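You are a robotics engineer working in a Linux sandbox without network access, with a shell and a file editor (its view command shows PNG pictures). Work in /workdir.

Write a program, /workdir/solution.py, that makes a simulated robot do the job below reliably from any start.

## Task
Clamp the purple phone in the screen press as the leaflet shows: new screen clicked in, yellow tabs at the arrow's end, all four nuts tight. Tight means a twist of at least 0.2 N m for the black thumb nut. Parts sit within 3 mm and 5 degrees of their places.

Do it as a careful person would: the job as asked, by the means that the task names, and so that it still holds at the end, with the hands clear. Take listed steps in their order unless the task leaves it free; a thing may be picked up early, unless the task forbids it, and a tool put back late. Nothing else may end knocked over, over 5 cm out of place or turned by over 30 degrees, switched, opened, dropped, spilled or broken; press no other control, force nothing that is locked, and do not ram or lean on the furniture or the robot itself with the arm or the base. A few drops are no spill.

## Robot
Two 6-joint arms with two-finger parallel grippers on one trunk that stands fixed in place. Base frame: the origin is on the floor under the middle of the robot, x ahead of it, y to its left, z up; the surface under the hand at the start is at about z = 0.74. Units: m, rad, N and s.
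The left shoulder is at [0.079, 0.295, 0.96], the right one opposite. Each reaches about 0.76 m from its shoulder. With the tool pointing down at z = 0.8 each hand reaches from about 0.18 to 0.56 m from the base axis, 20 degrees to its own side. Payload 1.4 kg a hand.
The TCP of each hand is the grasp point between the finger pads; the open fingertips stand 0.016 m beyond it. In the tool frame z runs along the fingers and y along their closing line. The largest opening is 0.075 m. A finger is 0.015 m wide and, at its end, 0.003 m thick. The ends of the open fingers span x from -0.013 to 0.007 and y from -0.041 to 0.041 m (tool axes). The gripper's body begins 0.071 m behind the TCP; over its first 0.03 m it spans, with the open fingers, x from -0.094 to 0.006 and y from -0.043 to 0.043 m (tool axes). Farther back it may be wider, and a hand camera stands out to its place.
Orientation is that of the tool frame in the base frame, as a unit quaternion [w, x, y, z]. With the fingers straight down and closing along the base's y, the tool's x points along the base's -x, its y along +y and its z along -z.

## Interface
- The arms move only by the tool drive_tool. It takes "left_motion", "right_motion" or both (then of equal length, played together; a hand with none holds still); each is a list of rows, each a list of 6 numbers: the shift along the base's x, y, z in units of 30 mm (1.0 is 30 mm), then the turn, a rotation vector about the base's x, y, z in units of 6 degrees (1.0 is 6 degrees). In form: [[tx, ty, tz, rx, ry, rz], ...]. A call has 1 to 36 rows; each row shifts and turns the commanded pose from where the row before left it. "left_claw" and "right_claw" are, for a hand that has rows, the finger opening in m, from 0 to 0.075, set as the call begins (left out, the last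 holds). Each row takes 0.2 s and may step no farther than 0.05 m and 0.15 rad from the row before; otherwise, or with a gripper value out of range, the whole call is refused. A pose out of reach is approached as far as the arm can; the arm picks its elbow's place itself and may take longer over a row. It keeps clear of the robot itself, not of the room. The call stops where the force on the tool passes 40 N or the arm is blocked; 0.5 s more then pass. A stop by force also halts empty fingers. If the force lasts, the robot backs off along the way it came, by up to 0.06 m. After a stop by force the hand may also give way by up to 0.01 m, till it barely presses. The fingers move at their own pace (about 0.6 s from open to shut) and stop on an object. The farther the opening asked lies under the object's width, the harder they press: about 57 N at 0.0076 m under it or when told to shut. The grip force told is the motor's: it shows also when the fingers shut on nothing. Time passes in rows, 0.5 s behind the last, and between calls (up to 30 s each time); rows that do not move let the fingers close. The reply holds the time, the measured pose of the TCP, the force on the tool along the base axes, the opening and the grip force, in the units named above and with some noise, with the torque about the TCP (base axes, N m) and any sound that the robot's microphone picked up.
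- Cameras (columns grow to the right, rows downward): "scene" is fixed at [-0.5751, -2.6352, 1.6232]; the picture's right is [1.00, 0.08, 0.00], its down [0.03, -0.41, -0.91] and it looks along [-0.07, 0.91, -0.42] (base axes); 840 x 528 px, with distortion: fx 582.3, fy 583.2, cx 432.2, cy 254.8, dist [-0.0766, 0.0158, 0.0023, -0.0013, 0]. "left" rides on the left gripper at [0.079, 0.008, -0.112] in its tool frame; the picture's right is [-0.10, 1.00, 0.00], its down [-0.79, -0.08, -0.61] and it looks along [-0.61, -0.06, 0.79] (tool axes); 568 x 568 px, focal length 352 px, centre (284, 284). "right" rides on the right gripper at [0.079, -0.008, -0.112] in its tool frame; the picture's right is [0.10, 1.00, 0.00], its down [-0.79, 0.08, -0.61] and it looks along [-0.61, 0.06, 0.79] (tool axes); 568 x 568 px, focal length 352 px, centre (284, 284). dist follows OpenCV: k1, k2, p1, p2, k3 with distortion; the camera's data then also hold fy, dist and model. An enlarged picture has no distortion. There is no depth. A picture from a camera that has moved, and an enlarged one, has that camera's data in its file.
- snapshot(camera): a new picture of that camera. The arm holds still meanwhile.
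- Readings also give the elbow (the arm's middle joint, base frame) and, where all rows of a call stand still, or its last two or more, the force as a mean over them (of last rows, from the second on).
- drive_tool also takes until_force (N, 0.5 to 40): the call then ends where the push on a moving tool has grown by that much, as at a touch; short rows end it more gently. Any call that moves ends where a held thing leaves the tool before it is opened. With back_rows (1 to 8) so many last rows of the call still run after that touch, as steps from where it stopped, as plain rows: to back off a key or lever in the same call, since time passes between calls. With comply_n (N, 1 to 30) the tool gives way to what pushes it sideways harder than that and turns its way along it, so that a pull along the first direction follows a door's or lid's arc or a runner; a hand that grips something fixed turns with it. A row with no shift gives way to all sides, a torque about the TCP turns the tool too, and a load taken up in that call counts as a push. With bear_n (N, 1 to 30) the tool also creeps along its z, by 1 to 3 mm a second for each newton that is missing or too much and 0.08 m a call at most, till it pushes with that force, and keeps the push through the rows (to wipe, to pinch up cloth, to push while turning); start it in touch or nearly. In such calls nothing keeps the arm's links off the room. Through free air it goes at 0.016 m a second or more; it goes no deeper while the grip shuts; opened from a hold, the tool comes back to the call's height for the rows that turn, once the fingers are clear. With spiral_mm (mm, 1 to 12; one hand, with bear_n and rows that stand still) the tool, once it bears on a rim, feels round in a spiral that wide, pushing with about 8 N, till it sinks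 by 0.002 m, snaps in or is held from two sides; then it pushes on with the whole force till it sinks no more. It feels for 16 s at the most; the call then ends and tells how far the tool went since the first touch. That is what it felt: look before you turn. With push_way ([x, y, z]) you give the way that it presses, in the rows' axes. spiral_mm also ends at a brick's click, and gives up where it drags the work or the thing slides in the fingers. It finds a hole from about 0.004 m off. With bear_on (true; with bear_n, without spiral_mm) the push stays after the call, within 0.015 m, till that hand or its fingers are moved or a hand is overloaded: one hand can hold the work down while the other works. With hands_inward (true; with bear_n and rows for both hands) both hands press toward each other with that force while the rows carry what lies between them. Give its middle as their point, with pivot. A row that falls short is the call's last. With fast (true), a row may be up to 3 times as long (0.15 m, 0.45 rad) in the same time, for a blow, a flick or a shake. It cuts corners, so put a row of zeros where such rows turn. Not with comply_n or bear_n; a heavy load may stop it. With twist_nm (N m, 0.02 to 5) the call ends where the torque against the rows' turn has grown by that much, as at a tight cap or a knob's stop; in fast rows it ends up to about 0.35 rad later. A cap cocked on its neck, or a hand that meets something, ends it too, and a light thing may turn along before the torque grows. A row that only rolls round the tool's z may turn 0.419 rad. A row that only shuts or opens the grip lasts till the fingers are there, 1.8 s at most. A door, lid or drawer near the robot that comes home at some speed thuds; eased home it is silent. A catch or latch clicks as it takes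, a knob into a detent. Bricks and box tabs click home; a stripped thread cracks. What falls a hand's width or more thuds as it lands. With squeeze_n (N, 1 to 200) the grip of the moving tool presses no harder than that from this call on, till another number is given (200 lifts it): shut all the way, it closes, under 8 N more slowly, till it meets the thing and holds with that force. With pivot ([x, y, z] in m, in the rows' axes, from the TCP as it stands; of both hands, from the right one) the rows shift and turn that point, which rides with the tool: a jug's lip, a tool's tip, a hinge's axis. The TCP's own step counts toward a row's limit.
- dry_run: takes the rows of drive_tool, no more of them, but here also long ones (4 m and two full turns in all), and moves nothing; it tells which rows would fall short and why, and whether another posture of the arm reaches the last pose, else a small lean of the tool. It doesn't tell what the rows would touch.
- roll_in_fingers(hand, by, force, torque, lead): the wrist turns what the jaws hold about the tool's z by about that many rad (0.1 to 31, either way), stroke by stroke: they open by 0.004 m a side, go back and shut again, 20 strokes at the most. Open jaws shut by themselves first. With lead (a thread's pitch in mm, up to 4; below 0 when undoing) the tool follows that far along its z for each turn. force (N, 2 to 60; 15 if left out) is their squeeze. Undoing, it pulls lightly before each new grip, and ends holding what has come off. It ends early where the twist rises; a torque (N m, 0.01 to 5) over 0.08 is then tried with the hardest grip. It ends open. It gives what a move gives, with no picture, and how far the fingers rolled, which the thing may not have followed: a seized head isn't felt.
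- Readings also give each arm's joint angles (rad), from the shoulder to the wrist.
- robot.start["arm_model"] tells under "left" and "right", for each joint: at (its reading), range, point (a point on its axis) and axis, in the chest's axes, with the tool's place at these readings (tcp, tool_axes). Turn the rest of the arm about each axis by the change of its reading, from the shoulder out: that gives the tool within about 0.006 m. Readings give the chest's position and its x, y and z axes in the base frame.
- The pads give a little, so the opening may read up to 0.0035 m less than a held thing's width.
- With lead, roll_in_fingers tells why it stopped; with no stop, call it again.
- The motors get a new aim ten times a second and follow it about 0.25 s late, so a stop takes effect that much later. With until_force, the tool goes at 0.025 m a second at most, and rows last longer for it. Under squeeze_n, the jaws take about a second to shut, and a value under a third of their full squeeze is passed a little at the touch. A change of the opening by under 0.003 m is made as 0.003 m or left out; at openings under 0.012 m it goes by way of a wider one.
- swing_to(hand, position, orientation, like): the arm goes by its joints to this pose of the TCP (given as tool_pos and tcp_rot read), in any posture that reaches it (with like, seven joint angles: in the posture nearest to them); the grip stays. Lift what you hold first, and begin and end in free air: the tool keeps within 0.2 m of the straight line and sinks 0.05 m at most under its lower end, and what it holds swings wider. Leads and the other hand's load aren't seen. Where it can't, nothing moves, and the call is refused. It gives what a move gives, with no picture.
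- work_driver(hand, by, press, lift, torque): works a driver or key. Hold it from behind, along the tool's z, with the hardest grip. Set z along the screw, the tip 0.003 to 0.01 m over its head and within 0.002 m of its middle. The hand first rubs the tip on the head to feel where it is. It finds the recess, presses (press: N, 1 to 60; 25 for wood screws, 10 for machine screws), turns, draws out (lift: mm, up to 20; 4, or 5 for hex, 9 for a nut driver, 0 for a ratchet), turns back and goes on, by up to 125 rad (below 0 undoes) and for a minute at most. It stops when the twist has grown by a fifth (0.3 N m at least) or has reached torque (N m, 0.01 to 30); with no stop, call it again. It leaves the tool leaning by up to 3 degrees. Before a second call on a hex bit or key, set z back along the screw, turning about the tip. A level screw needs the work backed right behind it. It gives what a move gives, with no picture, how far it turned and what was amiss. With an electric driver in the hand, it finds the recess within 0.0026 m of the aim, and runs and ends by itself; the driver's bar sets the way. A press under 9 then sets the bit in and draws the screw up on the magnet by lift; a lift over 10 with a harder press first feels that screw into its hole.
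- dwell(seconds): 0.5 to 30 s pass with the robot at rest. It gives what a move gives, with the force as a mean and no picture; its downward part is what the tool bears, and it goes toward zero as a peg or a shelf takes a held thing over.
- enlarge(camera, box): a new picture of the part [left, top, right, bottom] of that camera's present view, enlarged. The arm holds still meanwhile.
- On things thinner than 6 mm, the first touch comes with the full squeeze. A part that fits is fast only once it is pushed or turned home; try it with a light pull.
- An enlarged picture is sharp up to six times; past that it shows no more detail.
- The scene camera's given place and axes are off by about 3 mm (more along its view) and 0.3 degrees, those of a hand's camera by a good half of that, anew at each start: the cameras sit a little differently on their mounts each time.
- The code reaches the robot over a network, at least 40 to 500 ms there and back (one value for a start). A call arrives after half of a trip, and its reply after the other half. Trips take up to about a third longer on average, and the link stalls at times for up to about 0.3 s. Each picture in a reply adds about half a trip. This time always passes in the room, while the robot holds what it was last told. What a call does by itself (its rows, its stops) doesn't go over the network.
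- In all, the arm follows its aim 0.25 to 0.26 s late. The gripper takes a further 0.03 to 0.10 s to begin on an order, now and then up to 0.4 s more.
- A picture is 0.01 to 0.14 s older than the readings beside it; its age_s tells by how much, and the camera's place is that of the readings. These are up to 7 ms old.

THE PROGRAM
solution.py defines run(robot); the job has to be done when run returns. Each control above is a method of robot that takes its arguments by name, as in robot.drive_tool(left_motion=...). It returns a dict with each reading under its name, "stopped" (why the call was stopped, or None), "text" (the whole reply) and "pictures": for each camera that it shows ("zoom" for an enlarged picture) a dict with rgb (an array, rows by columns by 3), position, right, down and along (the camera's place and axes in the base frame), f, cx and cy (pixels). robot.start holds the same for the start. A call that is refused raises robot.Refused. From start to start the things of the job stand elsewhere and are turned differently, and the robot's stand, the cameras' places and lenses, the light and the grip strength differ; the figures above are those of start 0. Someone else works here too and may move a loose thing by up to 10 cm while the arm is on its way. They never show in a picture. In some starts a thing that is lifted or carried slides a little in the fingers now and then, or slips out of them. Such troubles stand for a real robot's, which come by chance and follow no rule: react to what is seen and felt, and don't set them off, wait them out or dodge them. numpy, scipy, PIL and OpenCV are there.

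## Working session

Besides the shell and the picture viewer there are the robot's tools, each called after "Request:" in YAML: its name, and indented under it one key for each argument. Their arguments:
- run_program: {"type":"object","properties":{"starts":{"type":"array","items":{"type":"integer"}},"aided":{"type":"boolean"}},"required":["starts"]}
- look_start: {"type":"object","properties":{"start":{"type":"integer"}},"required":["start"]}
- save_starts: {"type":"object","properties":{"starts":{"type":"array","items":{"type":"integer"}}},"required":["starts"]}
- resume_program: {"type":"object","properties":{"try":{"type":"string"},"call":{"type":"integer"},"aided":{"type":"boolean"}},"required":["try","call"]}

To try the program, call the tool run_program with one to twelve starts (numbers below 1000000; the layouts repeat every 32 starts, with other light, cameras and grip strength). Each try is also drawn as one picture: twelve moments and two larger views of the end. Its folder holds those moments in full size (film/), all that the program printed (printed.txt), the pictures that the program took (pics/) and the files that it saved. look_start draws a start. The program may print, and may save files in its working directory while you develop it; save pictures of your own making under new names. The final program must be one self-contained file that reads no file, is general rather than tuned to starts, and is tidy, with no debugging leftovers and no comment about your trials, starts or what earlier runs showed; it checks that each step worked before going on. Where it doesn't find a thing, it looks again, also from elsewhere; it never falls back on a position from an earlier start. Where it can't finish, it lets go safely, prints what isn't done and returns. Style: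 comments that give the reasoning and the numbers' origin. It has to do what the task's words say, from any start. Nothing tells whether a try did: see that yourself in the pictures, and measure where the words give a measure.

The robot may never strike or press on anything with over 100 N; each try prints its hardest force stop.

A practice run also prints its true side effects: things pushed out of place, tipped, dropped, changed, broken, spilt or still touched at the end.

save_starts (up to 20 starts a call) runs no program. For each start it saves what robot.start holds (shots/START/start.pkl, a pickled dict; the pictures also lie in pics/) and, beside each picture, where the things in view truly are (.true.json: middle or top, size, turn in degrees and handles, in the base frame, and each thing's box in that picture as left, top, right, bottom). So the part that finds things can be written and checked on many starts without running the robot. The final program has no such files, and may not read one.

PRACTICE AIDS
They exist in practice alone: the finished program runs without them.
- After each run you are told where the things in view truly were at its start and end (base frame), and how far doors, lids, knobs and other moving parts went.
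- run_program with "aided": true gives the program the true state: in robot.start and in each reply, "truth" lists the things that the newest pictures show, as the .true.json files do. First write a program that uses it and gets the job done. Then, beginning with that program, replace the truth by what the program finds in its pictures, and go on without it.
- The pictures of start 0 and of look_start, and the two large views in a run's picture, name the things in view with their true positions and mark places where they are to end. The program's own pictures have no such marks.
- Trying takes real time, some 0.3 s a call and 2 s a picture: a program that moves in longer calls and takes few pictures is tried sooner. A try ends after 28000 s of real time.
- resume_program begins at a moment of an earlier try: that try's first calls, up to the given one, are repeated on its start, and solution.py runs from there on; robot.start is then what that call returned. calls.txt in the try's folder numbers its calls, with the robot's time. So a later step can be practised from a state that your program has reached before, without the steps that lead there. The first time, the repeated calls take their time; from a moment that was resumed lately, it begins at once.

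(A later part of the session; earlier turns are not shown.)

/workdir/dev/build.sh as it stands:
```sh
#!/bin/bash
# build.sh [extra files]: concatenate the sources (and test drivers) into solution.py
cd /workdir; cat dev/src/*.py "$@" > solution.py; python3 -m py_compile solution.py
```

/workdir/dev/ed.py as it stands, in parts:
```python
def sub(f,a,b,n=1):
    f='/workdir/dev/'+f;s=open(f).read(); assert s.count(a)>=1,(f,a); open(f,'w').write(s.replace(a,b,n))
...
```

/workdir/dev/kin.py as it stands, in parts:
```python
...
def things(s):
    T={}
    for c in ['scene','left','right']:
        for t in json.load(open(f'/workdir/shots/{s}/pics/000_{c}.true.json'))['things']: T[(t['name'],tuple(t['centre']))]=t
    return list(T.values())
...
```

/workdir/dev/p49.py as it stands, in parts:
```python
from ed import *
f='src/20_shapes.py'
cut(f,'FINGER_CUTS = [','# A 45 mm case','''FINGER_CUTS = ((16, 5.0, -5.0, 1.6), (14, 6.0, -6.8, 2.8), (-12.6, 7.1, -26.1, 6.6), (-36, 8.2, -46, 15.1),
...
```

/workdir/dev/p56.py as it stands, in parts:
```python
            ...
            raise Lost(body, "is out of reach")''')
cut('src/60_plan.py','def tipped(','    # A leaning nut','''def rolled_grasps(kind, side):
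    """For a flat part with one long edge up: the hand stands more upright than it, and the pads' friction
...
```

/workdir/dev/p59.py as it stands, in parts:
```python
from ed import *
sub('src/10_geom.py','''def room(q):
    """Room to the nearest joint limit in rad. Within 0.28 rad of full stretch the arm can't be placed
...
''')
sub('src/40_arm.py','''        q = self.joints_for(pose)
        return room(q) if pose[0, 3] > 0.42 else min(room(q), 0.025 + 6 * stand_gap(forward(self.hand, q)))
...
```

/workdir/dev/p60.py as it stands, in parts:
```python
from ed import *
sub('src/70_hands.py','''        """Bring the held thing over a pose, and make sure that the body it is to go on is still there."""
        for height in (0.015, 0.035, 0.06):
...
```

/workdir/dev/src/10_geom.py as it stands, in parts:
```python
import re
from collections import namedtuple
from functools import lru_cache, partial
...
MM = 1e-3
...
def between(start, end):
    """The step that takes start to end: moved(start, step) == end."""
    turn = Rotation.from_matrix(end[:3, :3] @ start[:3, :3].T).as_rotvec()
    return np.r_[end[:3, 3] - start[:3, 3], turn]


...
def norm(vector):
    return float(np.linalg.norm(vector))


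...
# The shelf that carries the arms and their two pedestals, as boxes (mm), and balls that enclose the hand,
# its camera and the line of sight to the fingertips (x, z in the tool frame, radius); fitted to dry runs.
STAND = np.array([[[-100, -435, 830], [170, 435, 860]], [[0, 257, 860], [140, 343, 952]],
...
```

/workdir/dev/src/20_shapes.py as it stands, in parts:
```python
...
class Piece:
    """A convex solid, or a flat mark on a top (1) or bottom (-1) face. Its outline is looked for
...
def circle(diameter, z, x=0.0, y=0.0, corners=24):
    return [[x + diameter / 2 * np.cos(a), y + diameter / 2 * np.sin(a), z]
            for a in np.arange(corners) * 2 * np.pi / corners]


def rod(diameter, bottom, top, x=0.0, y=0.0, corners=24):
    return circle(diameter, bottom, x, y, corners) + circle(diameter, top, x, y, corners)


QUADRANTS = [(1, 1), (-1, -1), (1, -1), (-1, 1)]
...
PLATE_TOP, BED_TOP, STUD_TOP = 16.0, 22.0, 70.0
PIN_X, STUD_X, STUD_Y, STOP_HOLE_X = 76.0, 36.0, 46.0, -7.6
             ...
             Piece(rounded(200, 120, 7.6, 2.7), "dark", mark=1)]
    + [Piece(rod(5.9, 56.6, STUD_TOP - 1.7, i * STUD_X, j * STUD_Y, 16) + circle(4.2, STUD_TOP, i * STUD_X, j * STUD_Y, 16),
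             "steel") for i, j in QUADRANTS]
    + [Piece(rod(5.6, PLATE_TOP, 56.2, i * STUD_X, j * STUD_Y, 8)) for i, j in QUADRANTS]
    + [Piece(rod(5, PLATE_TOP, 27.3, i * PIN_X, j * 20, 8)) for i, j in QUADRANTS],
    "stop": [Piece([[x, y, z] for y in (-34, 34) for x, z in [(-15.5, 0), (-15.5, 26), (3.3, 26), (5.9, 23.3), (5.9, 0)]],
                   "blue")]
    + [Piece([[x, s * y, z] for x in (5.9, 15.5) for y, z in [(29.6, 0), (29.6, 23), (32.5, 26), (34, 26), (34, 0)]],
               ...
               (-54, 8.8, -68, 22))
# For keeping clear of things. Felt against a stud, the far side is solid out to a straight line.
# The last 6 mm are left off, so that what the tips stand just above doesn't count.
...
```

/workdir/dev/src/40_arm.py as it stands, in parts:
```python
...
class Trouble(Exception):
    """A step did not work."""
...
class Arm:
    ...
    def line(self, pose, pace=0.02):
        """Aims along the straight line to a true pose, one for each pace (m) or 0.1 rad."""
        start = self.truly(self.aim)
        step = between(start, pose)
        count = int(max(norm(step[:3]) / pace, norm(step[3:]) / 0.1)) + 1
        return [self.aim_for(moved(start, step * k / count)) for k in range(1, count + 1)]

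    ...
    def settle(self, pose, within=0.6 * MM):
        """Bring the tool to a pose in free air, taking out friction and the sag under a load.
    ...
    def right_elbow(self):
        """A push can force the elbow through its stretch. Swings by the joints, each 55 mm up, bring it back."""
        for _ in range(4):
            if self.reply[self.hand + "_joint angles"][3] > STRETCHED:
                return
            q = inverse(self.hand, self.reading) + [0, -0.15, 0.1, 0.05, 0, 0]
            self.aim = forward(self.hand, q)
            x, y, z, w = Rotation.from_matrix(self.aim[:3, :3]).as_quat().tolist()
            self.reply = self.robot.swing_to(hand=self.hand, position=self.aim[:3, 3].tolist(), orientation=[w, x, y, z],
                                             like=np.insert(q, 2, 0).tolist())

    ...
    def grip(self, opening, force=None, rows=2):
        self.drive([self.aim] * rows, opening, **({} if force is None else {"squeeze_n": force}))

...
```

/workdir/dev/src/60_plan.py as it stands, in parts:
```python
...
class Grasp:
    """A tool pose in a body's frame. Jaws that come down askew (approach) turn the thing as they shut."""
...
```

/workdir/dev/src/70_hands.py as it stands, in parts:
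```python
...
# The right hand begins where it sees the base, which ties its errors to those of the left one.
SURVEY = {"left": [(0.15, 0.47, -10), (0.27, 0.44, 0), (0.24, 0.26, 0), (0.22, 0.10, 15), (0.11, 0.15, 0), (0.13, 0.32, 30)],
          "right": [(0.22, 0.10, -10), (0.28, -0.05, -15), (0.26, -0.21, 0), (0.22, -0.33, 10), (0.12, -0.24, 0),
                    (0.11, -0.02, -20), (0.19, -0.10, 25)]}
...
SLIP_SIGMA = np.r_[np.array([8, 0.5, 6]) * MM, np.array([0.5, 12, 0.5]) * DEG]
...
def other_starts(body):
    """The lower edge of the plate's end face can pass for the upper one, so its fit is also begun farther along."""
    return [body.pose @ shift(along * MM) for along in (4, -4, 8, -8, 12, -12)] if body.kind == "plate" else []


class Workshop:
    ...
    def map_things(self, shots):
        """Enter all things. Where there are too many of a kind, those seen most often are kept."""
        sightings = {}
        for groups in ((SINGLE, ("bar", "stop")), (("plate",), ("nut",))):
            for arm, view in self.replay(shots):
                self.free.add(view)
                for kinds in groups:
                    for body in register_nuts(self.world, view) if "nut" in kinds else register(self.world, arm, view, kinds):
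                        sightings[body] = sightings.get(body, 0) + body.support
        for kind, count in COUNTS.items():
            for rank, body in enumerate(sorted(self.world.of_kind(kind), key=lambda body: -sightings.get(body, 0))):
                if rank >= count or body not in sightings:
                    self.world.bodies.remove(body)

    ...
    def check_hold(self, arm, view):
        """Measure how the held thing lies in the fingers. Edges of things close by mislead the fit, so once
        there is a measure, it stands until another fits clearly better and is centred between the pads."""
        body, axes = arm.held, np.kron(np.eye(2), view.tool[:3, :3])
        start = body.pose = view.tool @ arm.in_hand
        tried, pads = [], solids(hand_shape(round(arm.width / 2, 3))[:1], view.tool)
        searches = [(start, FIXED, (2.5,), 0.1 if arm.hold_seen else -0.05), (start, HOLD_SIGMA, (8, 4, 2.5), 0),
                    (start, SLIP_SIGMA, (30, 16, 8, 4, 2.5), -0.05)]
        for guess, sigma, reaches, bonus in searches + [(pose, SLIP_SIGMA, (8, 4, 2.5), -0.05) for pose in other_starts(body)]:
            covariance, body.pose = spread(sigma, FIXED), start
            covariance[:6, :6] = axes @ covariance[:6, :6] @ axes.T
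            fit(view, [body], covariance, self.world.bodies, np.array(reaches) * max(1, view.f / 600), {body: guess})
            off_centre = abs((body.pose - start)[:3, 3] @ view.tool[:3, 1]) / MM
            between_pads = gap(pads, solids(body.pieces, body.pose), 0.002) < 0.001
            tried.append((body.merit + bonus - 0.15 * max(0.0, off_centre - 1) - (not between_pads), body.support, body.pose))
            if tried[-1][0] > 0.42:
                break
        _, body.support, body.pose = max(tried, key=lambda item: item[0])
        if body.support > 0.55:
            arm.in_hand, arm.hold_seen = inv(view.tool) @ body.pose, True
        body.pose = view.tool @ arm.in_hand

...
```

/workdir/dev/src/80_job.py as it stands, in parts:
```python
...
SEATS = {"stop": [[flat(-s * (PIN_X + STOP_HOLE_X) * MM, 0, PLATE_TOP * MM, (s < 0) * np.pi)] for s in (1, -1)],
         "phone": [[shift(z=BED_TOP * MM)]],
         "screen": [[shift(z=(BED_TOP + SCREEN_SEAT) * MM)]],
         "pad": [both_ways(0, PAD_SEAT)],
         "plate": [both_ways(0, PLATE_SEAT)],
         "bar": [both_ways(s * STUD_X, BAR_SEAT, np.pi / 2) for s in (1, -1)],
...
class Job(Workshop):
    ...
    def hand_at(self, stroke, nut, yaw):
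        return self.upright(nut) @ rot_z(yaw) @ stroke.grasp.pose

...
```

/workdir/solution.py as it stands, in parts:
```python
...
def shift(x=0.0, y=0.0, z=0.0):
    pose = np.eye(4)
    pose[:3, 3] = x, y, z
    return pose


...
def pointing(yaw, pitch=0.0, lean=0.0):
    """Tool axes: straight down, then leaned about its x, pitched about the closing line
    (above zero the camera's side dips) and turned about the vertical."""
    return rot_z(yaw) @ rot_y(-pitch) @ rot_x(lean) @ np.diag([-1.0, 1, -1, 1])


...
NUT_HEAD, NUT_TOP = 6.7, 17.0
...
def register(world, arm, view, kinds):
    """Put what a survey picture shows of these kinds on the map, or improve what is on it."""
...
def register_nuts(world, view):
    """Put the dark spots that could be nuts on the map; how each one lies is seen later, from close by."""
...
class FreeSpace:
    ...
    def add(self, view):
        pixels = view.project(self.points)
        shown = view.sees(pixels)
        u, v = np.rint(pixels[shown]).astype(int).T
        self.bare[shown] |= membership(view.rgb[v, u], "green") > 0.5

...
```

```bash
cd /workdir/dev; cat src/80_job.py
```

```text
# ---------------------------------------------------------------- the job

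SCREEN_SEAT = 5.5   # over the phone's underside once it has clicked in; it lies 1 mm higher before
PAD_SEAT = BED_TOP + SCREEN_SEAT + 3
PLATE_SEAT, BAR_SEAT = PAD_SEAT + 8, PAD_SEAT + 18
THREAD_START = 64.0   # a nut slides down its stud this far, and then sinks by the M6 pitch with each turn
PITCH = 1 * MM


def both_ways(x, z, yaw=0.0):
    return [flat(x * MM, 0, z * MM, yaw + turn) for turn in (0, np.pi)]


# For each kind: its seats in the base's frame, each with the poses that fill it.
SEATS = {"stop": [[flat(-s * (PIN_X + STOP_HOLE_X) * MM, 0, PLATE_TOP * MM, (s < 0) * np.pi)] for s in (1, -1)],
         "phone": [[shift(z=BED_TOP * MM)]],
         "screen": [[shift(z=(BED_TOP + SCREEN_SEAT) * MM)]],
         "pad": [both_ways(0, PAD_SEAT)],
         "plate": [both_ways(0, PLATE_SEAT)],
         "bar": [both_ways(s * STUD_X, BAR_SEAT, np.pi / 2) for s in (1, -1)],
         "nut": [[flat(i * STUD_X * MM, j * STUD_Y * MM, THREAD_START * MM, turn * DEG) for turn in range(0, 360, 15)]
                 for i, j in QUADRANTS]}
# The stops' bevels take up about 3 mm. A bar can hang on a ledge of the studs, 6 mm over its seat. The screen
# has 1.2 mm of play and is let fall with the fingertips 1.8 mm over the phone's lips.
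ENTRIES = {"stop": Entry([0.015], 0.9 * MM, 3 * MM, 0.004, 0.006, OVER_PINS),
           "phone": Entry([0.023], 1.2 * MM, 3 * MM, 0.007, 0.010, WIGGLES),
           "screen": Entry([0.017, 0.0043], 0.7 * MM, 1.2 * MM, 0.0, 0.0, []),
           "pad": Entry([0.015], 1.2 * MM, 2.5 * MM, 0.005, 0.007, WIGGLES),
           "plate": Entry([0.008], 0.9 * MM, 2 * MM, 0.003, 0.0045, WIGGLES),
           "bar": Entry([0.024], 0.9 * MM, 3 * MM, 0.003, 0.012, OVER_PINS),
           "nut": Entry([0.009], 0.8 * MM, 2.5 * MM, 0.003, 0.0038, OVER_PINS)}
SEATED = np.r_[np.array([1.2, 1.2, 0.3]) * MM, np.array([0.2, 0.2, 1.0]) * DEG]
JAMMED = np.r_[np.array([1.2, 1.2, 2.0]) * MM, np.array([1.2, 1.2, 1.0]) * DEG]
ON_STUD = np.r_[np.array([0.25, 0.25, 1.0]) * MM, np.array([1.0, 1.0, 0.01]) * DEG]
RUN_DOWN = 2140 * DEG   # the nuts bear after 6.1 turns; this leaves them 0.15 mm over the bars
IN_STEP = 30 * DEG      # 0.08 mm at a time; 0.25 mm between two nuts tips the stack and levers the screen out
# The twist (N m) for each round over the nuts: twice that asked for, since each nut eases its neighbours.
# A weak grip slips before that, so the last rounds ask for less.
TWISTS = [0.4] * 12 + [0.3] * 6


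def towed(pose, point, step):
    """Where the base ends if one point of it is drawn by step. Its friction acts 62 mm from its middle, on average."""
    for _ in range(10):
        across = np.cross(UP, pose[:3, :3] @ point)
        spin = across @ step / 10 / (0.062 ** 2 + across @ across)
        pose = moved(pose, np.r_[(step / 10 - spin * across)[:2], 0, 0, 0, spin])
    return pose


class Job(Workshop):
    """The leaflet's steps."""

    def __init__(self, robot):
        super().__init__(robot)
        self.turns = {}   # how far each nut has been turned onto its stud

    @property
    def base(self):
        return self.world.of_kind("base")[0]

    def loose(self, kind):
        bodies = [body for body in self.world.of_kind(kind) if not body.on]
        return sorted(bodies, key=lambda body: norm((body.pose - self.base.pose)[:2, 3]))

    def planner(self, body):
        return Planner(self.arms.values(), body.kind, self.obstacles(body), self.failed)

    def spots(self, body, attitude=np.eye(4)):
        return self.free.spots(body.kind, [other for other in self.world.bodies if other is not body], attitude)

    def back_off(self):
        """Free the working hand, unless it carries something, and lift it."""
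        for hand, arm in self.arms.items():
            if hand not in self.parked and not arm.held:
                self.let_go(arm, min(OPEN, max(arm.width, arm.hold_width) + 0.01))

    def persist(self, step, tries, what):
        """Repeat a step till it reports success; what gets lost on the way is looked for."""
        cause = ""
        for _ in range(tries):
            try:
                if step():
                    return
            except Trouble as trouble:
                cause = f" ({trouble})"
                self.back_off()
                if isinstance(trouble, Lost):
                    self.find_again(trouble.body)
        raise Trouble(what + cause)

    # -- carrying parts

    def carry(self, way, body, target, entry, anchor=None):
        """Take a thing and leave it at target(). If it can't be brought there, it goes back where it was."""
        arm, arrived = self.use(way.arm.hand), False
        if not self.take(arm, body, way.grasp):
            return False
        try:
            arrived = self.put(arm, target, entry, anchor)
        except Lost as lost:
            # A thing that slips out right over its place may have fallen into it.
            arrived = lost.body is body and misfit(body, target())[0] < 0.004
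            if not arrived:
                raise
        finally:
            if arm.held and not arrived:
                self.failed.append(target() @ way.grasp.pose)
                self.put_back(arm)
        if arrived:
            self.let_go(arm, way.grasp.after, 0.04)
        return arrived

    def put_back(self, arm):
        arm.lift_off()
        self.put(arm, lambda: self.taken_at, ONTO_MAT)
        self.let_go(arm, min(OPEN, arm.width + PUT_SPARE))

    def set_down(self, way, body):
        """Carry a thing to a place on the mat."""
        if self.carry(way, body, lambda: way.target, ONTO_MAT):
            body.pose = levelled(body.pose, 0) if tilt_of(way.target) < 30 * DEG else way.target
            self.world.enter(body, SEATED * [3, 3, 1, 1, 1, 3])

    def sits(self, arm, body, seat):
        """Whether the thing just let go shows on its seat; if so, it rides on the base from now on.
        The screen's tab may be hidden; its proof is the click."""
        left, body.pose = body.pose, self.base.pose @ seat
        for other in self.world.riders(self.base):
            self.world.blur(other, CREEP * 2)
        self.world.enter(body, {"nut": ON_STUD, "screen": SEATED}.get(body.kind, JAMMED), self.base)
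        found = body in self.glance(arm, self.base, body if body.kind == "plate" else None) or body.kind == "screen"
        if found and max(misfit(body, self.base.pose @ seat)) < (0.007 if body.kind == "screen" else 0.0035):
            if body.kind != "nut":
                seen = inv(self.base.pose) @ body.pose
                body.pose = self.base.pose @ flat(*seen[:2, 3], seat[2, 3], yaw_of(seen))
                self.world.enter(body, SEATED, self.base)
            return True
        body.pose, body.pieces = left, SHAPES[body.kind]
        self.world.enter(body, LET_GO)
        return False

    def stand_up(self, body):
        """One carry that leaves a tipped thing upright on the mat. Failing that, a nut or stop is left on its
        side and facing so that the next carry can."""
        if body.kind == "nut":
            body.pose = body.pose @ rot_z(np.arctan2(-body.pose[2, 1], -body.pose[2, 0]))
        chunky = body.kind in ("nut", "stop")
        turn, side = (rot_y, -np.sign(body.pose[2, 0])) if chunky else (rot_x, np.sign(body.pose[2, 1]))
        upright = sorted(((cost + lean / (8 * DEG), pose) for lean in LEANS
                          for cost, pose in self.spots(body, turn(lean * side))[:400]), key=lambda spot: spot[0])
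        planner = self.planner(body)
        way = planner.direct(body.pose, upright, 0.015)
        if not way.arm and chunky:
            way = planner.relayed(body.pose, self.spots(body, rot_y(90 * DEG * side)), upright[:300], 0.015)
        if not way.arm:
            raise Lost(body, "cannot be stood up")
        self.set_down(way, body)

    def touch(self, arm, body, on_body, opening):
        """Bring the fingertips to 2 mm over a pose given in the body's frame."""
        self.travel(arm, arm.within_reach(raised(body.pose @ on_body, 0.04)), max(opening, 0.03))
        if not self.sight(arm, body.on or body, 0.001):
            raise Lost(body.on or body)
        arm.grip(opening, 10, rows=1)
        arm.settle(raised(body.pose @ on_body, 0.002))

    def swivel(self, body):
        """A far part that lies square to the arm can't be gripped, since the hand can't lean sideways over it.
        The shut fingers hook behind one end and draw it round by 22 degrees. It turns about the other of its
        rails (35 mm from its middle), which brings its corner to 4 mm from the next part."""
        planner, best = self.planner(body), Way()
        _, half, top = body.pieces[0].points.max(0)
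        far = np.sign(body.pose[0, 1])
        for end in (1, -1):
            turn = shift(-end * 0.035) @ rot_z(-end * far * 22 * DEG) @ shift(end * 0.035)
            taking = min(planner.taking(arm, grasp, body.pose @ turn) for arm in self.arms.values()
                         for grasp in side_grasps(body.kind) if grasp.cost < 9)
            edge = np.array([end * 0.05, far * half, 0.0])
            pull = shift(*(apply(turn, edge) - edge - [0, far * 0.006, 0]))
            for arm, yaw, pitch in product(self.arms.values(), range(-30, 31, 10), np.arange(0, 56, 5) * DEG):
                behind = 0.005 + top * np.tan(pitch + 4 * DEG) + TIP_HALF_WIDTH * MM / np.cos(pitch)
                tips = (shift(*(edge + [0, far * behind, TIP_HALF_WIDTH * MM * np.sin(pitch)]))
                        @ pointing((90 * far + yaw) * DEG, pitch) @ shift(z=-FINGERTIP * MM))
                cost = (taking + pitch + abs(yaw) / 60 + planner.strain(arm, body.pose @ tips, 0.0, 0.02)
                        + planner.strain(arm, body.pose @ pull @ tips, 0.0, 0.02))
                if cost < best.cost:
                    best = Way(cost, arm, Grasp(tips, 0.0, 0), target=(turn, pull))
        if not best.arm:
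            raise Lost(body, "is out of reach")
        arm, (turn, pull) = self.use(best.arm.hand), best.target
        self.touch(arm, body, best.grasp.pose, 0.0)
        arm.drive(arm.shaken(arm.line(body.pose @ pull @ best.grasp.pose, 0.002), 0.5))
        body.pose = body.pose @ turn
        self.world.blur(body, CREEP * 10)
        arm.glide(moved(arm.truly(arm.aim), np.r_[body.pose[:3, 1] * far * 0.008, 0, 0, 0]), 0.004)
        arm.lift_off()
        self.travel(arm, self.viewpoint(arm, body.pose[:3, 3], 0.2), OPEN)
        if not self.sight(arm, body, 0.004):
            raise Lost(body)

    def bring(self, body, poses):
        """One carry towards a seat: onto it (true if it then sits), or to the mat for another grip or arm."""
        if tipped(body.kind, body.pose):
            self.stand_up(body)
            return False
        for pose in poses:
            # It may have fallen into its place.
            if max(misfit(body, self.base.pose @ pose)) < 0.004:
                arm = self.nearer(body.pose[:3, 3])
                self.travel(arm, self.viewpoint(arm, body.pose[:3, 3], 0.2), OPEN)
                if self.sits(arm, body, pose):
                    return True
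                break
        entry, under, offset, drop = ENTRIES[body.kind], self.base, np.eye(4), 0.0
        if body.kind == "screen":
            under, offset, drop = self.world.of_kind("phone")[0], shift(z=-BED_TOP * MM), entry.heights[-1] + 0.004
        planner, targets = self.planner(body), [(0.0, raised(under.pose @ offset @ pose, drop)) for pose in poses]
        lift = entry.heights[0] - drop
        way = planner.direct(body.pose, targets, lift)
        relay = planner.relayed(body.pose, self.spots(body), targets, lift, way.cost - 2) if way.cost > 4 else Way()
        if relay.arm:
            self.set_down(relay, body)
        elif way.arm:
            return (self.carry(way, body, lambda: under.pose @ offset @ poses[way.index], entry, self.base)
                    and self.sits(way.arm, body, poses[way.index]))
        elif body.kind in ("phone", "screen", "pad", "plate") and planner.endings(body.pose, targets, lift):
            self.swivel(body)
        else:
            raise Lost(body, "or its place is out of reach")
        return False

    def seat_cost(self, pose):
        """What the farthest stop or bar would cost to put in, were the base at this pose."""
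        obstacles, costs = self.obstacles(self.base) + solids(self.base.pieces, pose), []
        for kind in ("stop", "bar"):
            targets = max(([(0.0, pose @ seat) for seat in poses] for poses in SEATS[kind]), key=lambda t: t[0][1][0, 3])
            endings = Planner(self.arms.values(), kind, obstacles).endings(pose, targets, ENTRIES[kind].heights[0], 1)
            costs.append(endings[0][0] if endings else 20)
        return max(costs)

    def tow_plan(self, home):
        """The stud, and the way to draw it, that best bring the far seats within reach and leave the base
        within 44 mm and 25 degrees of home. None where there is little to gain."""
        base, obstacles = self.base, self.obstacles(self.base)
        least, best = self.seat_cost(base.pose) - 1, None
        studs = sorted(([i * STUD_X * MM, j * STUD_Y * MM, (BED_TOP + 3) * MM] for i, j in QUADRANTS),
                       key=lambda stud: apply(base.pose, stud)[0])[:2]
        for length, stud, heading in product((20, 35, 50, 60) if least > 6 else (), studs, range(90, 271, 15)):
            step = apply(rot_z(heading * DEG), [length * MM, 0, 0])
            pose = towed(base.pose, stud, step)
            change = between(home, pose)
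            if (norm(change[:2]) < 0.044 and abs(change[5]) < 25 * DEG
                    and gap(solids(base.pieces, pose), obstacles, 0.003) >= 0.003):
                cost = self.seat_cost(pose) + abs(change[5]) / (30 * DEG)
                if cost < least:
                    least, best = cost, (stud, step)
        return best

    def draw_base(self, home):
        """Where the far seats are all but out of reach, take the base by a stud and draw it nearer.
        True if there is nothing (more) to gain."""
        plan = self.tow_plan(home)
        if not plan:
            return True
        (stud, step), base, planner, best = plan, self.base, self.planner(self.base), Way()
        for arm, yaw, pitch in product(self.arms.values(), range(0, 360, 15), np.arange(0, 31, 10) * DEG):
            tips = shift(*stud) @ pointing(yaw * DEG, pitch) @ shift(2 * MM, 0, -FINGERTIP * MM)
            cost = (pitch + abs(wrap(yaw * DEG + yaw_of(base.pose))) + planner.strain(arm, base.pose @ tips, 0.02, 0.04)
                    + planner.strain(arm, shift(*step) @ base.pose @ tips, 0.02, 0.04))
            if cost < best.cost:
                best = Way(cost, arm, Grasp(tips, 0.0056, 0))
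        if not best.arm:
            return True
        arm = self.use(best.arm.hand)
        self.touch(arm, base, best.grasp.pose, best.grasp.before)
        arm.grip(0.0, 57, rows=1)
        if abs(arm.width - best.grasp.width) > 0.003:
            raise Trouble("the fingers missed the stud")
        # The arm's spring takes up about 28 mm before the base slides, at 17 N, so the readings lead the way.
        start, aim = apply(base.pose, stud), arm.truly(arm.aim)
        in_hand = apply(inv(arm.tool), start)
        for _ in range(30):
            error = (start + step - apply(arm.tool, in_hand)) * [1, 1, 0]
            if norm(error) < 0.003:
                break
            aim = shift(*error * min(1, 0.004 / norm(error))) @ aim
            arm.require(arm.glide(aim, 0.002))
        arm.drive([arm.reading])
        base.pose = towed(base.pose, stud, apply(arm.tool, in_hand) - start)
        self.let_go(arm, best.grasp.before, 0.06)
        if not self.sight(arm, base, 0.005):
            raise Lost(base)
        return False

    def place_base(self):
        home = self.base.pose
        self.persist(lambda: self.draw_base(home), 4, "the base would not come within reach")

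    def install(self, kind):
        """Fill the seats of a kind, the far ones first: later a part in front would be in the hand's way."""
        for poses in sorted(SEATS[kind], key=lambda poses: -(self.base.pose @ poses[0])[0, 3]):
            self.persist(lambda: self.bring(self.loose(kind)[0], poses), 14, f"the {kind} would not go onto its place")

    def press_on(self, body):
        """Press on the middle of a part in the press, harder each time, till the screen snaps in.
        A screen that lies on one of the phone's lips is drawn to and fro, across and along, till it drops in."""
        planner, top = self.planner(body), body.pieces[0].points[:, 2].max()
        options = [(abs(pitch) / 15 + planner.strain(arm, body.pose @ tips, 0.0, 0.02), arm, tips)
                   for arm, yaw, pitch in product(self.arms.values(), range(0, 360, 15), range(-20, 51, 10))
                   for tips in [shift(z=top) @ pointing(yaw * DEG, pitch * DEG) @ shift(z=-FINGERTIP * MM)]]
        cost, arm, tips = min(options, key=lambda item: item[0] - 0.5 * min(item[1].room_at(body.pose @ item[2]), 0.6))
        if not np.isfinite(cost):
            raise Trouble(f"the {body.kind} is out of reach")
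        self.touch(self.use(arm.hand), body, raised(tips, 0.003), 0.0)
        for rub, push in ((0, 20), (4, 25), (7, 30)):
            if rub and body.kind == "screen" and not self.robot.clicked:
                # The arm's spring takes up 10 mm of each stroke before the screen slides.
                for way in body.pose[:3, 1::-1].T:
                    arm.bear_down([shift(*way * 0.016 * np.sin(a)) @ arm.aim for a in np.arange(33) * np.pi / 16], rub)
            if not self.robot.clicked:
                arm.bear_down([arm.aim] * 12, push)
        arm.lift_off()
        return self.robot.clicked

    def click_in(self):
        self.persist(lambda: self.press_on(self.world.of_kind("screen")[0]), 3, "the screen would not click in")

    # -- turning the nuts

    def upright(self, nut):
        """The nut's place, with the base's axes."""
        return shift(*(nut.pose - self.base.pose)[:3, 3]) @ self.base.pose

    def stroke_for(self, nut):
        stroke = best_stroke(self.arms.values(), self.upright(nut), self.obstacles(nut))
        if stroke is None:
            raise Trouble("a nut is out of reach for turning")
        return stroke

    def hand_at(self, stroke, nut, yaw):
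        return self.upright(nut) @ rot_z(yaw) @ stroke.grasp.pose

    def reach_for(self, stroke, nut):
        """Bring the open jaws round a nut on its stud."""
        arm = self.use(stroke.arm.hand)
        self.travel(arm, arm.within_reach(raised(self.hand_at(stroke, nut, stroke.first), 0.035)), stroke.grasp.before)
        self.world.blur(self.base, CREEP * 5)
        if nut not in self.glance(arm, self.base):
            raise Lost(self.base)
        arm.settle(self.hand_at(stroke, nut, stroke.first))

    def arc(self, stroke, nut, first, last, pace, push=0.0):
        yaws = np.linspace(first, last, int(abs(last - first) / pace) + 2)[1:]
        return [stroke.arm.aim_for(raised(self.hand_at(stroke, nut, yaw), -push)) for yaw in yaws]

    def turn_nut(self, stroke, nut, squeeze, twist, pace):
        """One stroke, leaving the jaws shut. Gives the angle turned clockwise and whether the twist ended it."""
        arm, _, first, last = stroke
        self.world.blur(nut, [0, 0, 0.2 * MM, 0, 0, 0])
        self.glance(arm)
        if norm(between(arm.tool, self.hand_at(stroke, nut, first))[:3]) > 1.5 * MM:
            arm.settle(self.hand_at(stroke, nut, first))
        arm.grip(0.0, squeeze, rows=1)
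        if abs(arm.width - stroke.grasp.width) > 0.003:
            raise Trouble("the fingers missed a nut")
        if self.turns[nut] < 60 * DEG:
            # Till its thread has caught, a nut has to be kept down, or the hand's unsteadiness lifts it off.
            arm.bear_down([arm.aim] * 4, 3)
            start, sunk = arm.tool, (self.hand_at(stroke, nut, first) - arm.tool)[2, 3]
            arm.bear_down(self.arc(stroke, nut, first, last, pace, sunk), 3, twist_nm=twist)
        else:
            start = arm.tool
            arm.drive(self.arc(stroke, nut, first, last, pace, 1.5 * MM), twist_nm=twist)
        turned = (first - last) / 2 - wrap(yaw_of(arm.tool @ inv(start)) + (first - last) / 2)
        self.turns[nut] += turned
        nut.pose = raised(nut.pose, -PITCH * turned / (2 * np.pi))
        return turned, "torque grew" in (arm.reply["stopped"] or "")

    def swing_back(self, stroke, nut, turned):
        arm = stroke.arm
        arm.grip(stroke.grasp.before, rows=1)
        arm.drive(self.arc(stroke, nut, stroke.first - turned, stroke.first, 0.135))
        arm.settle(self.hand_at(stroke, nut, stroke.first), 1.2 * MM)

    def run_down(self, stroke, nut):
        """Turn a nut down to just over the bar. The count of its turns tells its height to 0.03 mm, the
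        camera only to 1 mm; that shows, though, whether the thread has caught."""
        self.reach_for(stroke, nut)
        for _ in range(60):
            last = max(stroke.first - RUN_DOWN + self.turns[nut], stroke.last)
            turned, _ = self.turn_nut(stroke._replace(last=last), nut, 20, 0.25, 0.135)
            sunk = THREAD_START * MM - (inv(self.base.pose) @ nut.pose)[2, 3]
            if sunk < PITCH * self.turns[nut] / (2 * np.pi) - 1.5 * MM:
                self.turns[nut] = max(0.0, 2 * np.pi * sunk / PITCH)
            if self.turns[nut] > RUN_DOWN - 8 * DEG:
                break
            self.swing_back(stroke, nut, turned)
        self.let_go(stroke.arm, stroke.grasp.before)
        return self.turns[nut] > RUN_DOWN - 8 * DEG

    def go_round(self, strokes, angle, twist):
        """Turn each nut by up to this angle, the one with the fewest turns first.
        True if all met the twist and gave little more than the hand's own spring, some 15 degrees."""
        firm = []
        for nut in sorted(strokes, key=lambda nut: angle * self.turns[nut]):
            middle = (strokes[nut].first + strokes[nut].last) / 2
            stroke = strokes[nut]._replace(first=middle + angle / 2, last=middle - angle / 2)
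            self.reach_for(stroke, nut)
            turned, stopped = self.turn_nut(stroke, nut, 57, twist, 0.06)
            self.let_go(stroke.arm, stroke.grasp.before)
            firm.append(stopped and turned < 20 * DEG)
        return all(firm)

    def draw_up(self, strokes):
        """Tighten all nuts in step. If the screen has popped out, slacken them and click it in again."""
        if not any(self.go_round(strokes, IN_STEP, twist) for twist in TWISTS):
            raise Trouble("a nut keeps turning")
        self.robot.dwell(seconds=2)
        if self.robot.clicked or self.press_on(self.world.of_kind("plate")[0]):
            return True
        while max(self.turns.values()) > RUN_DOWN - IN_STEP:
            self.go_round(strokes, -2 * IN_STEP, 1.0)
        self.press_on(self.world.of_kind("plate")[0])
        return False

    def tighten(self):
        nuts = self.world.of_kind("nut")
        strokes = {nut: self.stroke_for(nut) for nut in nuts}
        self.turns = dict.fromkeys(nuts, 0.0)
        for nut in nuts:
            self.persist(lambda: self.run_down(strokes[nut], nut), 5, "a nut would not run down")
        self.persist(lambda: self.draw_up(strokes), 6, "the nuts would not tighten with the screen clicked in")

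    def withdraw(self):
        """Leave both hands empty and clear of the table."""
        for arm in self.arms.values():
            if arm.held:
                self.put_back(arm)
        self.back_off()
        self.use(None)


def run(robot):
    job = Job(Ears(robot))
    steps = [("finding the parts", job.survey), ("bringing the base within reach", job.place_base)]
    steps += [(f"placing the {kind}", partial(job.install, kind)) for kind in ("stop", "phone", "screen")]
    steps += [("clicking the screen in", job.click_in)]
    steps += [(f"placing the {kind}", partial(job.install, kind)) for kind in ("pad", "plate", "bar", "nut")]
    steps += [("tightening the nuts", job.tighten)]
    try:
        while steps:
            steps[0][1]()
            steps.pop(0)
    except Trouble as trouble:
        print(f"Gave up: {trouble}. Not done: {', '.join(name for name, _ in steps)}.")
    try:
        job.withdraw()
    except Trouble as trouble:
        print(f"The hands may not be clear: {trouble}.")
```

```bash
cd /workdir/dev; cp -r src src_bak9; cat > unused.py <<'E'
import ast,re,sys,collections
src=open('/workdir/solution.py').read()
t=ast.parse(src)
names=collections.Counter(re.findall(r'[A-Za-z_]\w*',re.sub(r'#.*','',src)))
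defs=set()
for n in ast.walk(t):
    if isinstance(n,(ast.FunctionDef,ast.ClassDef)): defs.add(n.name)
    if isinstance(n,ast.Name) and isinstance(n.ctx,ast.Store): defs.add(n.id)
    if isinstance(n,ast.Attribute) and isinstance(n.ctx,ast.Store): defs.add(n.attr)
    if isinstance(n,ast.alias): defs.add(n.asname or n.name)
print('once:',[d for d in defs if names[d]<2])
for f in ast.walk(t):
    if isinstance(f,ast.FunctionDef):
        loads={n.id for n in ast.walk(f) if isinstance(n,ast.Name) and isinstance(n.ctx,ast.Load)}
        st={n.id for n in ast.walk(f) if isinstance(n,ast.Name) and isinstance(n.ctx,ast.Store)}|{a.arg for a in f.args.args}
        u=[s for s in st-loads if s not in('_','self')]
        if u: print(f.name,u)
attrs=collections.Counter(n.attr for n in ast.walk(t) if isinstance(n,ast.Attribute) and isinstance(n.ctx,ast.Load))
print('attr never read',{n.attr for n in ast.walk(t) if isinstance(n,ast.Attribute) and isinstance(n.ctx,ast.Store)}-set(attrs))
print('long',[(i+1,len(l)) for i,l in enumerate(src.split('\n')) if len(l)>120])
E
./build.sh; python3 unused.py; cat ed.py; cat sum.sh; ls /workdir; ls /workdir/runs | tail -15; cat /workdir/runs/070_start37/calls.txt | head -5
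```

```text
once: ['__getattr__']
attr never read set()
long [(238, 124), (242, 122), (782, 121), (1314, 122), (1514, 125), (1669, 126), (1746, 127), (1752, 126), (2169, 121)]
def sub(f,a,b,n=1):
    f='/workdir/dev/'+f;s=open(f).read(); assert s.count(a)>=1,(f,a); open(f,'w').write(s.replace(a,b,n))
def cut(f,start,end,new):
    f='/workdir/dev/'+f;s=open(f).read();a=s.index(start);b=s.index(end,a) if end else len(s);open(f,'w').write(s[:a]+new+s[b:])
#!/bin/bash
# sum.sh run-number-prefixes...: one line of events per try
cd /workdir/runs
for n in "$@"; do for d in $(printf "%03d" $n)_start*; do
python3 - $d <<'PY'
import sys,re
d=sys.argv[1]
try: L=open(d+'/v.txt').read().split('\n')
except Exception: print(d,'no log',open(d+'/printed.txt').read()[-400:]);sys.exit()
o=[]
for l in L:
    if l.startswith('== saved'): o.append(l.split()[2][:3]+l.split()[-1])
    elif l.startswith('== '): o.append(l[3:70])
    elif l.startswith('trouble'): o.append('!['+l[8:80]+']')
    elif re.match('(put|sits|take|click).*False',l): o.append('~'+l.split(' False')[0].replace(' ',':'))
    elif 'heard' in l: o.append('<'+l.split('heard: ')[1].split("'")[0]+l.split()[1]+'>')
    elif 'force on' in l or 'blocked' in l: o.append('FORCE'+l.split()[1])
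    elif l.startswith('swivel'): o.append('swivel')
    elif l.startswith('mapped') and '[]' not in l: o.append(l[8:])
print(d,' '.join(o))
PY
done; done
__pycache__
dev
pics
runs
shots
solution.py
start0
067_start31
068_start31
069_start31
070_start31
070_start32
070_start33
070_start34
070_start35
070_start36
070_start37
070_start38
070_start39
070_start40
070_start50
070_start63
1 5.5 s drive_tool
2 8.8 s drive_tool
3 9.9 s drive_tool
4 10.2 s snapshot
5 12.4 s drive_tool
```

```bash
cd /workdir/dev; cat > p61.py <<'E'
from ed import *
sub('src/10_geom.py','import re\n','''"""Clamp the purple phone in the screen press, in the leaflet's order: stops, phone, screen (clicked in),
pad, plate, bars, nuts.

The arms are several degrees off their readings, while the parts have about a millimetre of play. So all work
goes by the hand cameras: shapes of the parts are fitted to the pictures, and one filter estimates where the parts
are together with each arm's errors. A part is lined up by sight, lowered by feel, and looked at once it is let go.
"""
import re
''')
sub('src/10_geom.py',"(x, z in the tool frame, radius); fitted to dry runs.","(x, z in the tool frame, radius): dry_run's limits.")
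sub('src/20_shapes.py','''    + [Piece(rod(5.9, 56.6, STUD_TOP - 1.7, i * STUD_X, j * STUD_Y, 16) + circle(4.2, STUD_TOP, i * STUD_X, j * STUD_Y, 16),
             "steel") for i, j in QUADRANTS]''','''    + [Piece(rod(5.9, 56.6, STUD_TOP - 1.7, i * STUD_X, j * STUD_Y, 16)
             + circle(4.2, STUD_TOP, i * STUD_X, j * STUD_Y, 16), "steel") for i, j in QUADRANTS]''')
sub('src/20_shapes.py','''    "stop": [Piece([[x, y, z] for y in (-34, 34) for x, z in [(-15.5, 0), (-15.5, 26), (3.3, 26), (5.9, 23.3), (5.9, 0)]],
                   "blue")]''','''    "stop": [Piece([[x, y, z] for y in (-34, 34)
                    for x, z in [(-15.5, 0), (-15.5, 26), (3.3, 26), (5.9, 23.3), (5.9, 0)]], "blue")]''')
sub('src/20_shapes.py',"# For keeping clear of things. Felt against a stud, the far side is solid out to a straight line.",
 "# For keeping clear of things: the far side looks hollow, but is solid out to a straight line.")
sub('src/40_arm.py','''            self.reply = self.robot.swing_to(hand=self.hand, position=self.aim[:3, 3].tolist(), orientation=[w, x, y, z],
                                             like=np.insert(q, 2, 0).tolist())''','''            self.reply = self.robot.swing_to(hand=self.hand, position=self.aim[:3, 3].tolist(),
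                                             orientation=[w, x, y, z], like=np.insert(q, 2, 0).tolist())''')
sub('src/70_hands.py','''(0.22, 0.10, 15), (0.11, 0.15, 0), (0.13, 0.32, 30)],''','''(0.22, 0.10, 15), (0.11, 0.15, 0),
                   (0.13, 0.32, 30)],''')
sub('src/70_hands.py','''                    for body in register_nuts(self.world, view) if "nut" in kinds else register(self.world, arm, view, kinds):
''','''                    seen = register_nuts(self.world, view) if "nut" in kinds else register(self.world, arm, view, kinds)
                    for body in seen:
''')
sub('src/70_hands.py','''        for guess, sigma, reaches, bonus in searches + [(pose, SLIP_SIGMA, (8, 4, 2.5), -0.05) for pose in other_starts(body)]:
''','''        searches += [(pose, SLIP_SIGMA, (8, 4, 2.5), -0.05) for pose in other_starts(body)]
        for guess, sigma, reaches, bonus in searches:
''')
sub('src/70_hands.py','''            tried.append((body.merit + bonus - 0.15 * max(0.0, off_centre - 1) - (not between_pads), body.support, body.pose))
            if tried[-1][0] > 0.42:
''','''            score = body.merit + bonus - 0.15 * max(0.0, off_centre - 1) - (not between_pads)
            tried.append((score, body.support, body.pose))
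            if score > 0.42:
''')
sub('src/80_job.py','''            targets = max(([(0.0, pose @ seat) for seat in poses] for poses in SEATS[kind]), key=lambda t: t[0][1][0, 3])
''','''            farthest = max(SEATS[kind], key=lambda poses: (pose @ poses[0])[0, 3])
            targets = [(0.0, pose @ seat) for seat in farthest]
''')
sub('src/80_job.py','''        if norm(between(arm.tool, self.hand_at(stroke, nut, first))[:3]) > 1.5 * MM:
            arm.settle(self.hand_at(stroke, nut, first))
        arm.grip(0.0, squeeze, rows=1)
''','''        round_nut = self.hand_at(stroke, nut, first)
        if norm(between(arm.tool, round_nut)[:3]) > 1.5 * MM:
            arm.settle(round_nut)
        if (arm.tool - round_nut)[2, 3] > 0.008:
            raise Trouble("the fingers stand on a nut")
        arm.grip(0.0, squeeze, rows=1)
''')
sub('src/80_job.py','''(self.hand_at(stroke, nut, first) - arm.tool)[2, 3]''','''(round_nut - arm.tool)[2, 3]''')
E
python3 p61.py; ./build.sh; python3 unused.py; sed -n '783,792p;1320,1323p' ../solution.py | cut -c1-130; grep -n "missed" ../runs/070_start37/v.txt
```

```text
once: ['__getattr__']
attr never read set()
long [(1321, 122)]
        for _ in range(4):
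            if self.reply[self.hand + "_joint angles"][3] > STRETCHED:
                return
            q = inverse(self.hand, self.reading) + [0, -0.15, 0.1, 0.05, 0, 0]
            self.aim = forward(self.hand, q)
            x, y, z, w = Rotation.from_matrix(self.aim[:3, :3]).as_quat().tolist()
            self.reply = self.robot.swing_to(hand=self.hand, position=self.aim[:3, 3].tolist(),
                                             orientation=[w, x, y, z], like=np.insert(q, 2, 0).tolist())

    def within_reach(self, pose, most=28 * DEG, load=np.eye(4)):
    The pads' middle is 2 mm off the TCP."""
    middle, width = (shift(z=(NUT_HEAD + NUT_TOP) / 2 * MM), 0.025) if kind == "nut" else (shift(-0.003, 0, 0.013), 0.068)
    past = 7 - 2 * abs(np.sin(pitch))
    return Grasp(middle @ pointing(turn, pitch) @ shift(2 * MM, 0, (past - FINGERTIP) * MM), width, cost)
809:trouble 599 the fingers missed a nut
```

```bash
cd /workdir/dev; cat > p62.py <<'E'
from ed import *
sub('src/60_plan.py','''    middle, width = (shift(z=(NUT_HEAD + NUT_TOP) / 2 * MM), 0.025) if kind == "nut" else (shift(-0.003, 0, 0.013), 0.068)
''','''    centre, width = ((0, 0, (NUT_HEAD + NUT_TOP) / 2 * MM), 0.025) if kind == "nut" else ((-0.003, 0, 0.013), 0.068)
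''')
sub('src/60_plan.py','''Grasp(middle @ pointing(turn, pitch)''','''Grasp(shift(*centre) @ pointing(turn, pitch)''')
E
python3 p62.py; ./build.sh; python3 unused.py; cp ../solution.py final_a.py; sed -n 795,812p ../runs/070_start37/v.txt | cut -c1-220
```

```text
once: ['__getattr__']
attr never read set()
long []
  [pic 182 call 586 t 1366 glance<glance]
   tool [-0.3 -0.6  0.  -0.   0.  -0.1] phone:0.90 pad:0.97 base:0.99 bar:0.70 stop:0.94 bar:0.57 nut:0.92 plate:0.60 stop:0.59
  settle left [ 0.5 -0.4  0.5  0.2 -0.  -0. ] F [-2.7  1.9 -0.6]
  grip left 0.0 -> 0.0253 17.5 F [-6.6  2.8  0.3]
bear 3 {} z 822.5 F [-2.4  1.3  2.9] t 1380
bear 3 {'twist_nm': 0.25} z 813.1 F [10.6 -2.5  0.6] t 1385
turn 3 h 4.78 sup 0.92 tw 0.25 got 159 False Tz 0.04 count 159 err  F [10.6 -2.5  0.6]
  grip left 0.039 -> 0.0393 0.0 F [ 3.1  0.3 -0.4]
  call 594 drive_tool stopped  ["left hand out of reach, approached as far as the arm can: row 21 (row 21: the arm can't take that pose from this posture; short by 0.002 m and 0.07 rad)"]
  settle left [11.5 -2.4 11.1 -0.4 -3.3  0.1] F [ 2.6 -0.7 19.7]
  [pic 183 call 597 t 1398 glance<glance]
   tool [ 2.2 -0.9  3.7 -0.2 -0.7  0.1] phone:0.94 pad:0.97 base:0.99 bar:0.98 bar:0.65 nut:0.75 plate:1.00
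  settle left [11.  -2.1 11.7 -0.1 -3.3  0.1] F [ 1.8 -1.5 22. ]
  grip left 0.0 -> 0.0 45.0 F [-0.6  1.3 22.1]
trouble 599 the fingers missed a nut
  grip left 0.0352 -> 0.0347 0.1 F [ 3.  -1.4 20.6]
  [pic 184 call 604 t 1413 glance<glance]
   tool [-0.2  0.1 -0.6 -0.   0.1  0. ] phone:0.96 pad:0.97 base:0.99 bar:0.65 bar:0.85 nut:0.85 plate:1.00 stop:0.71
```

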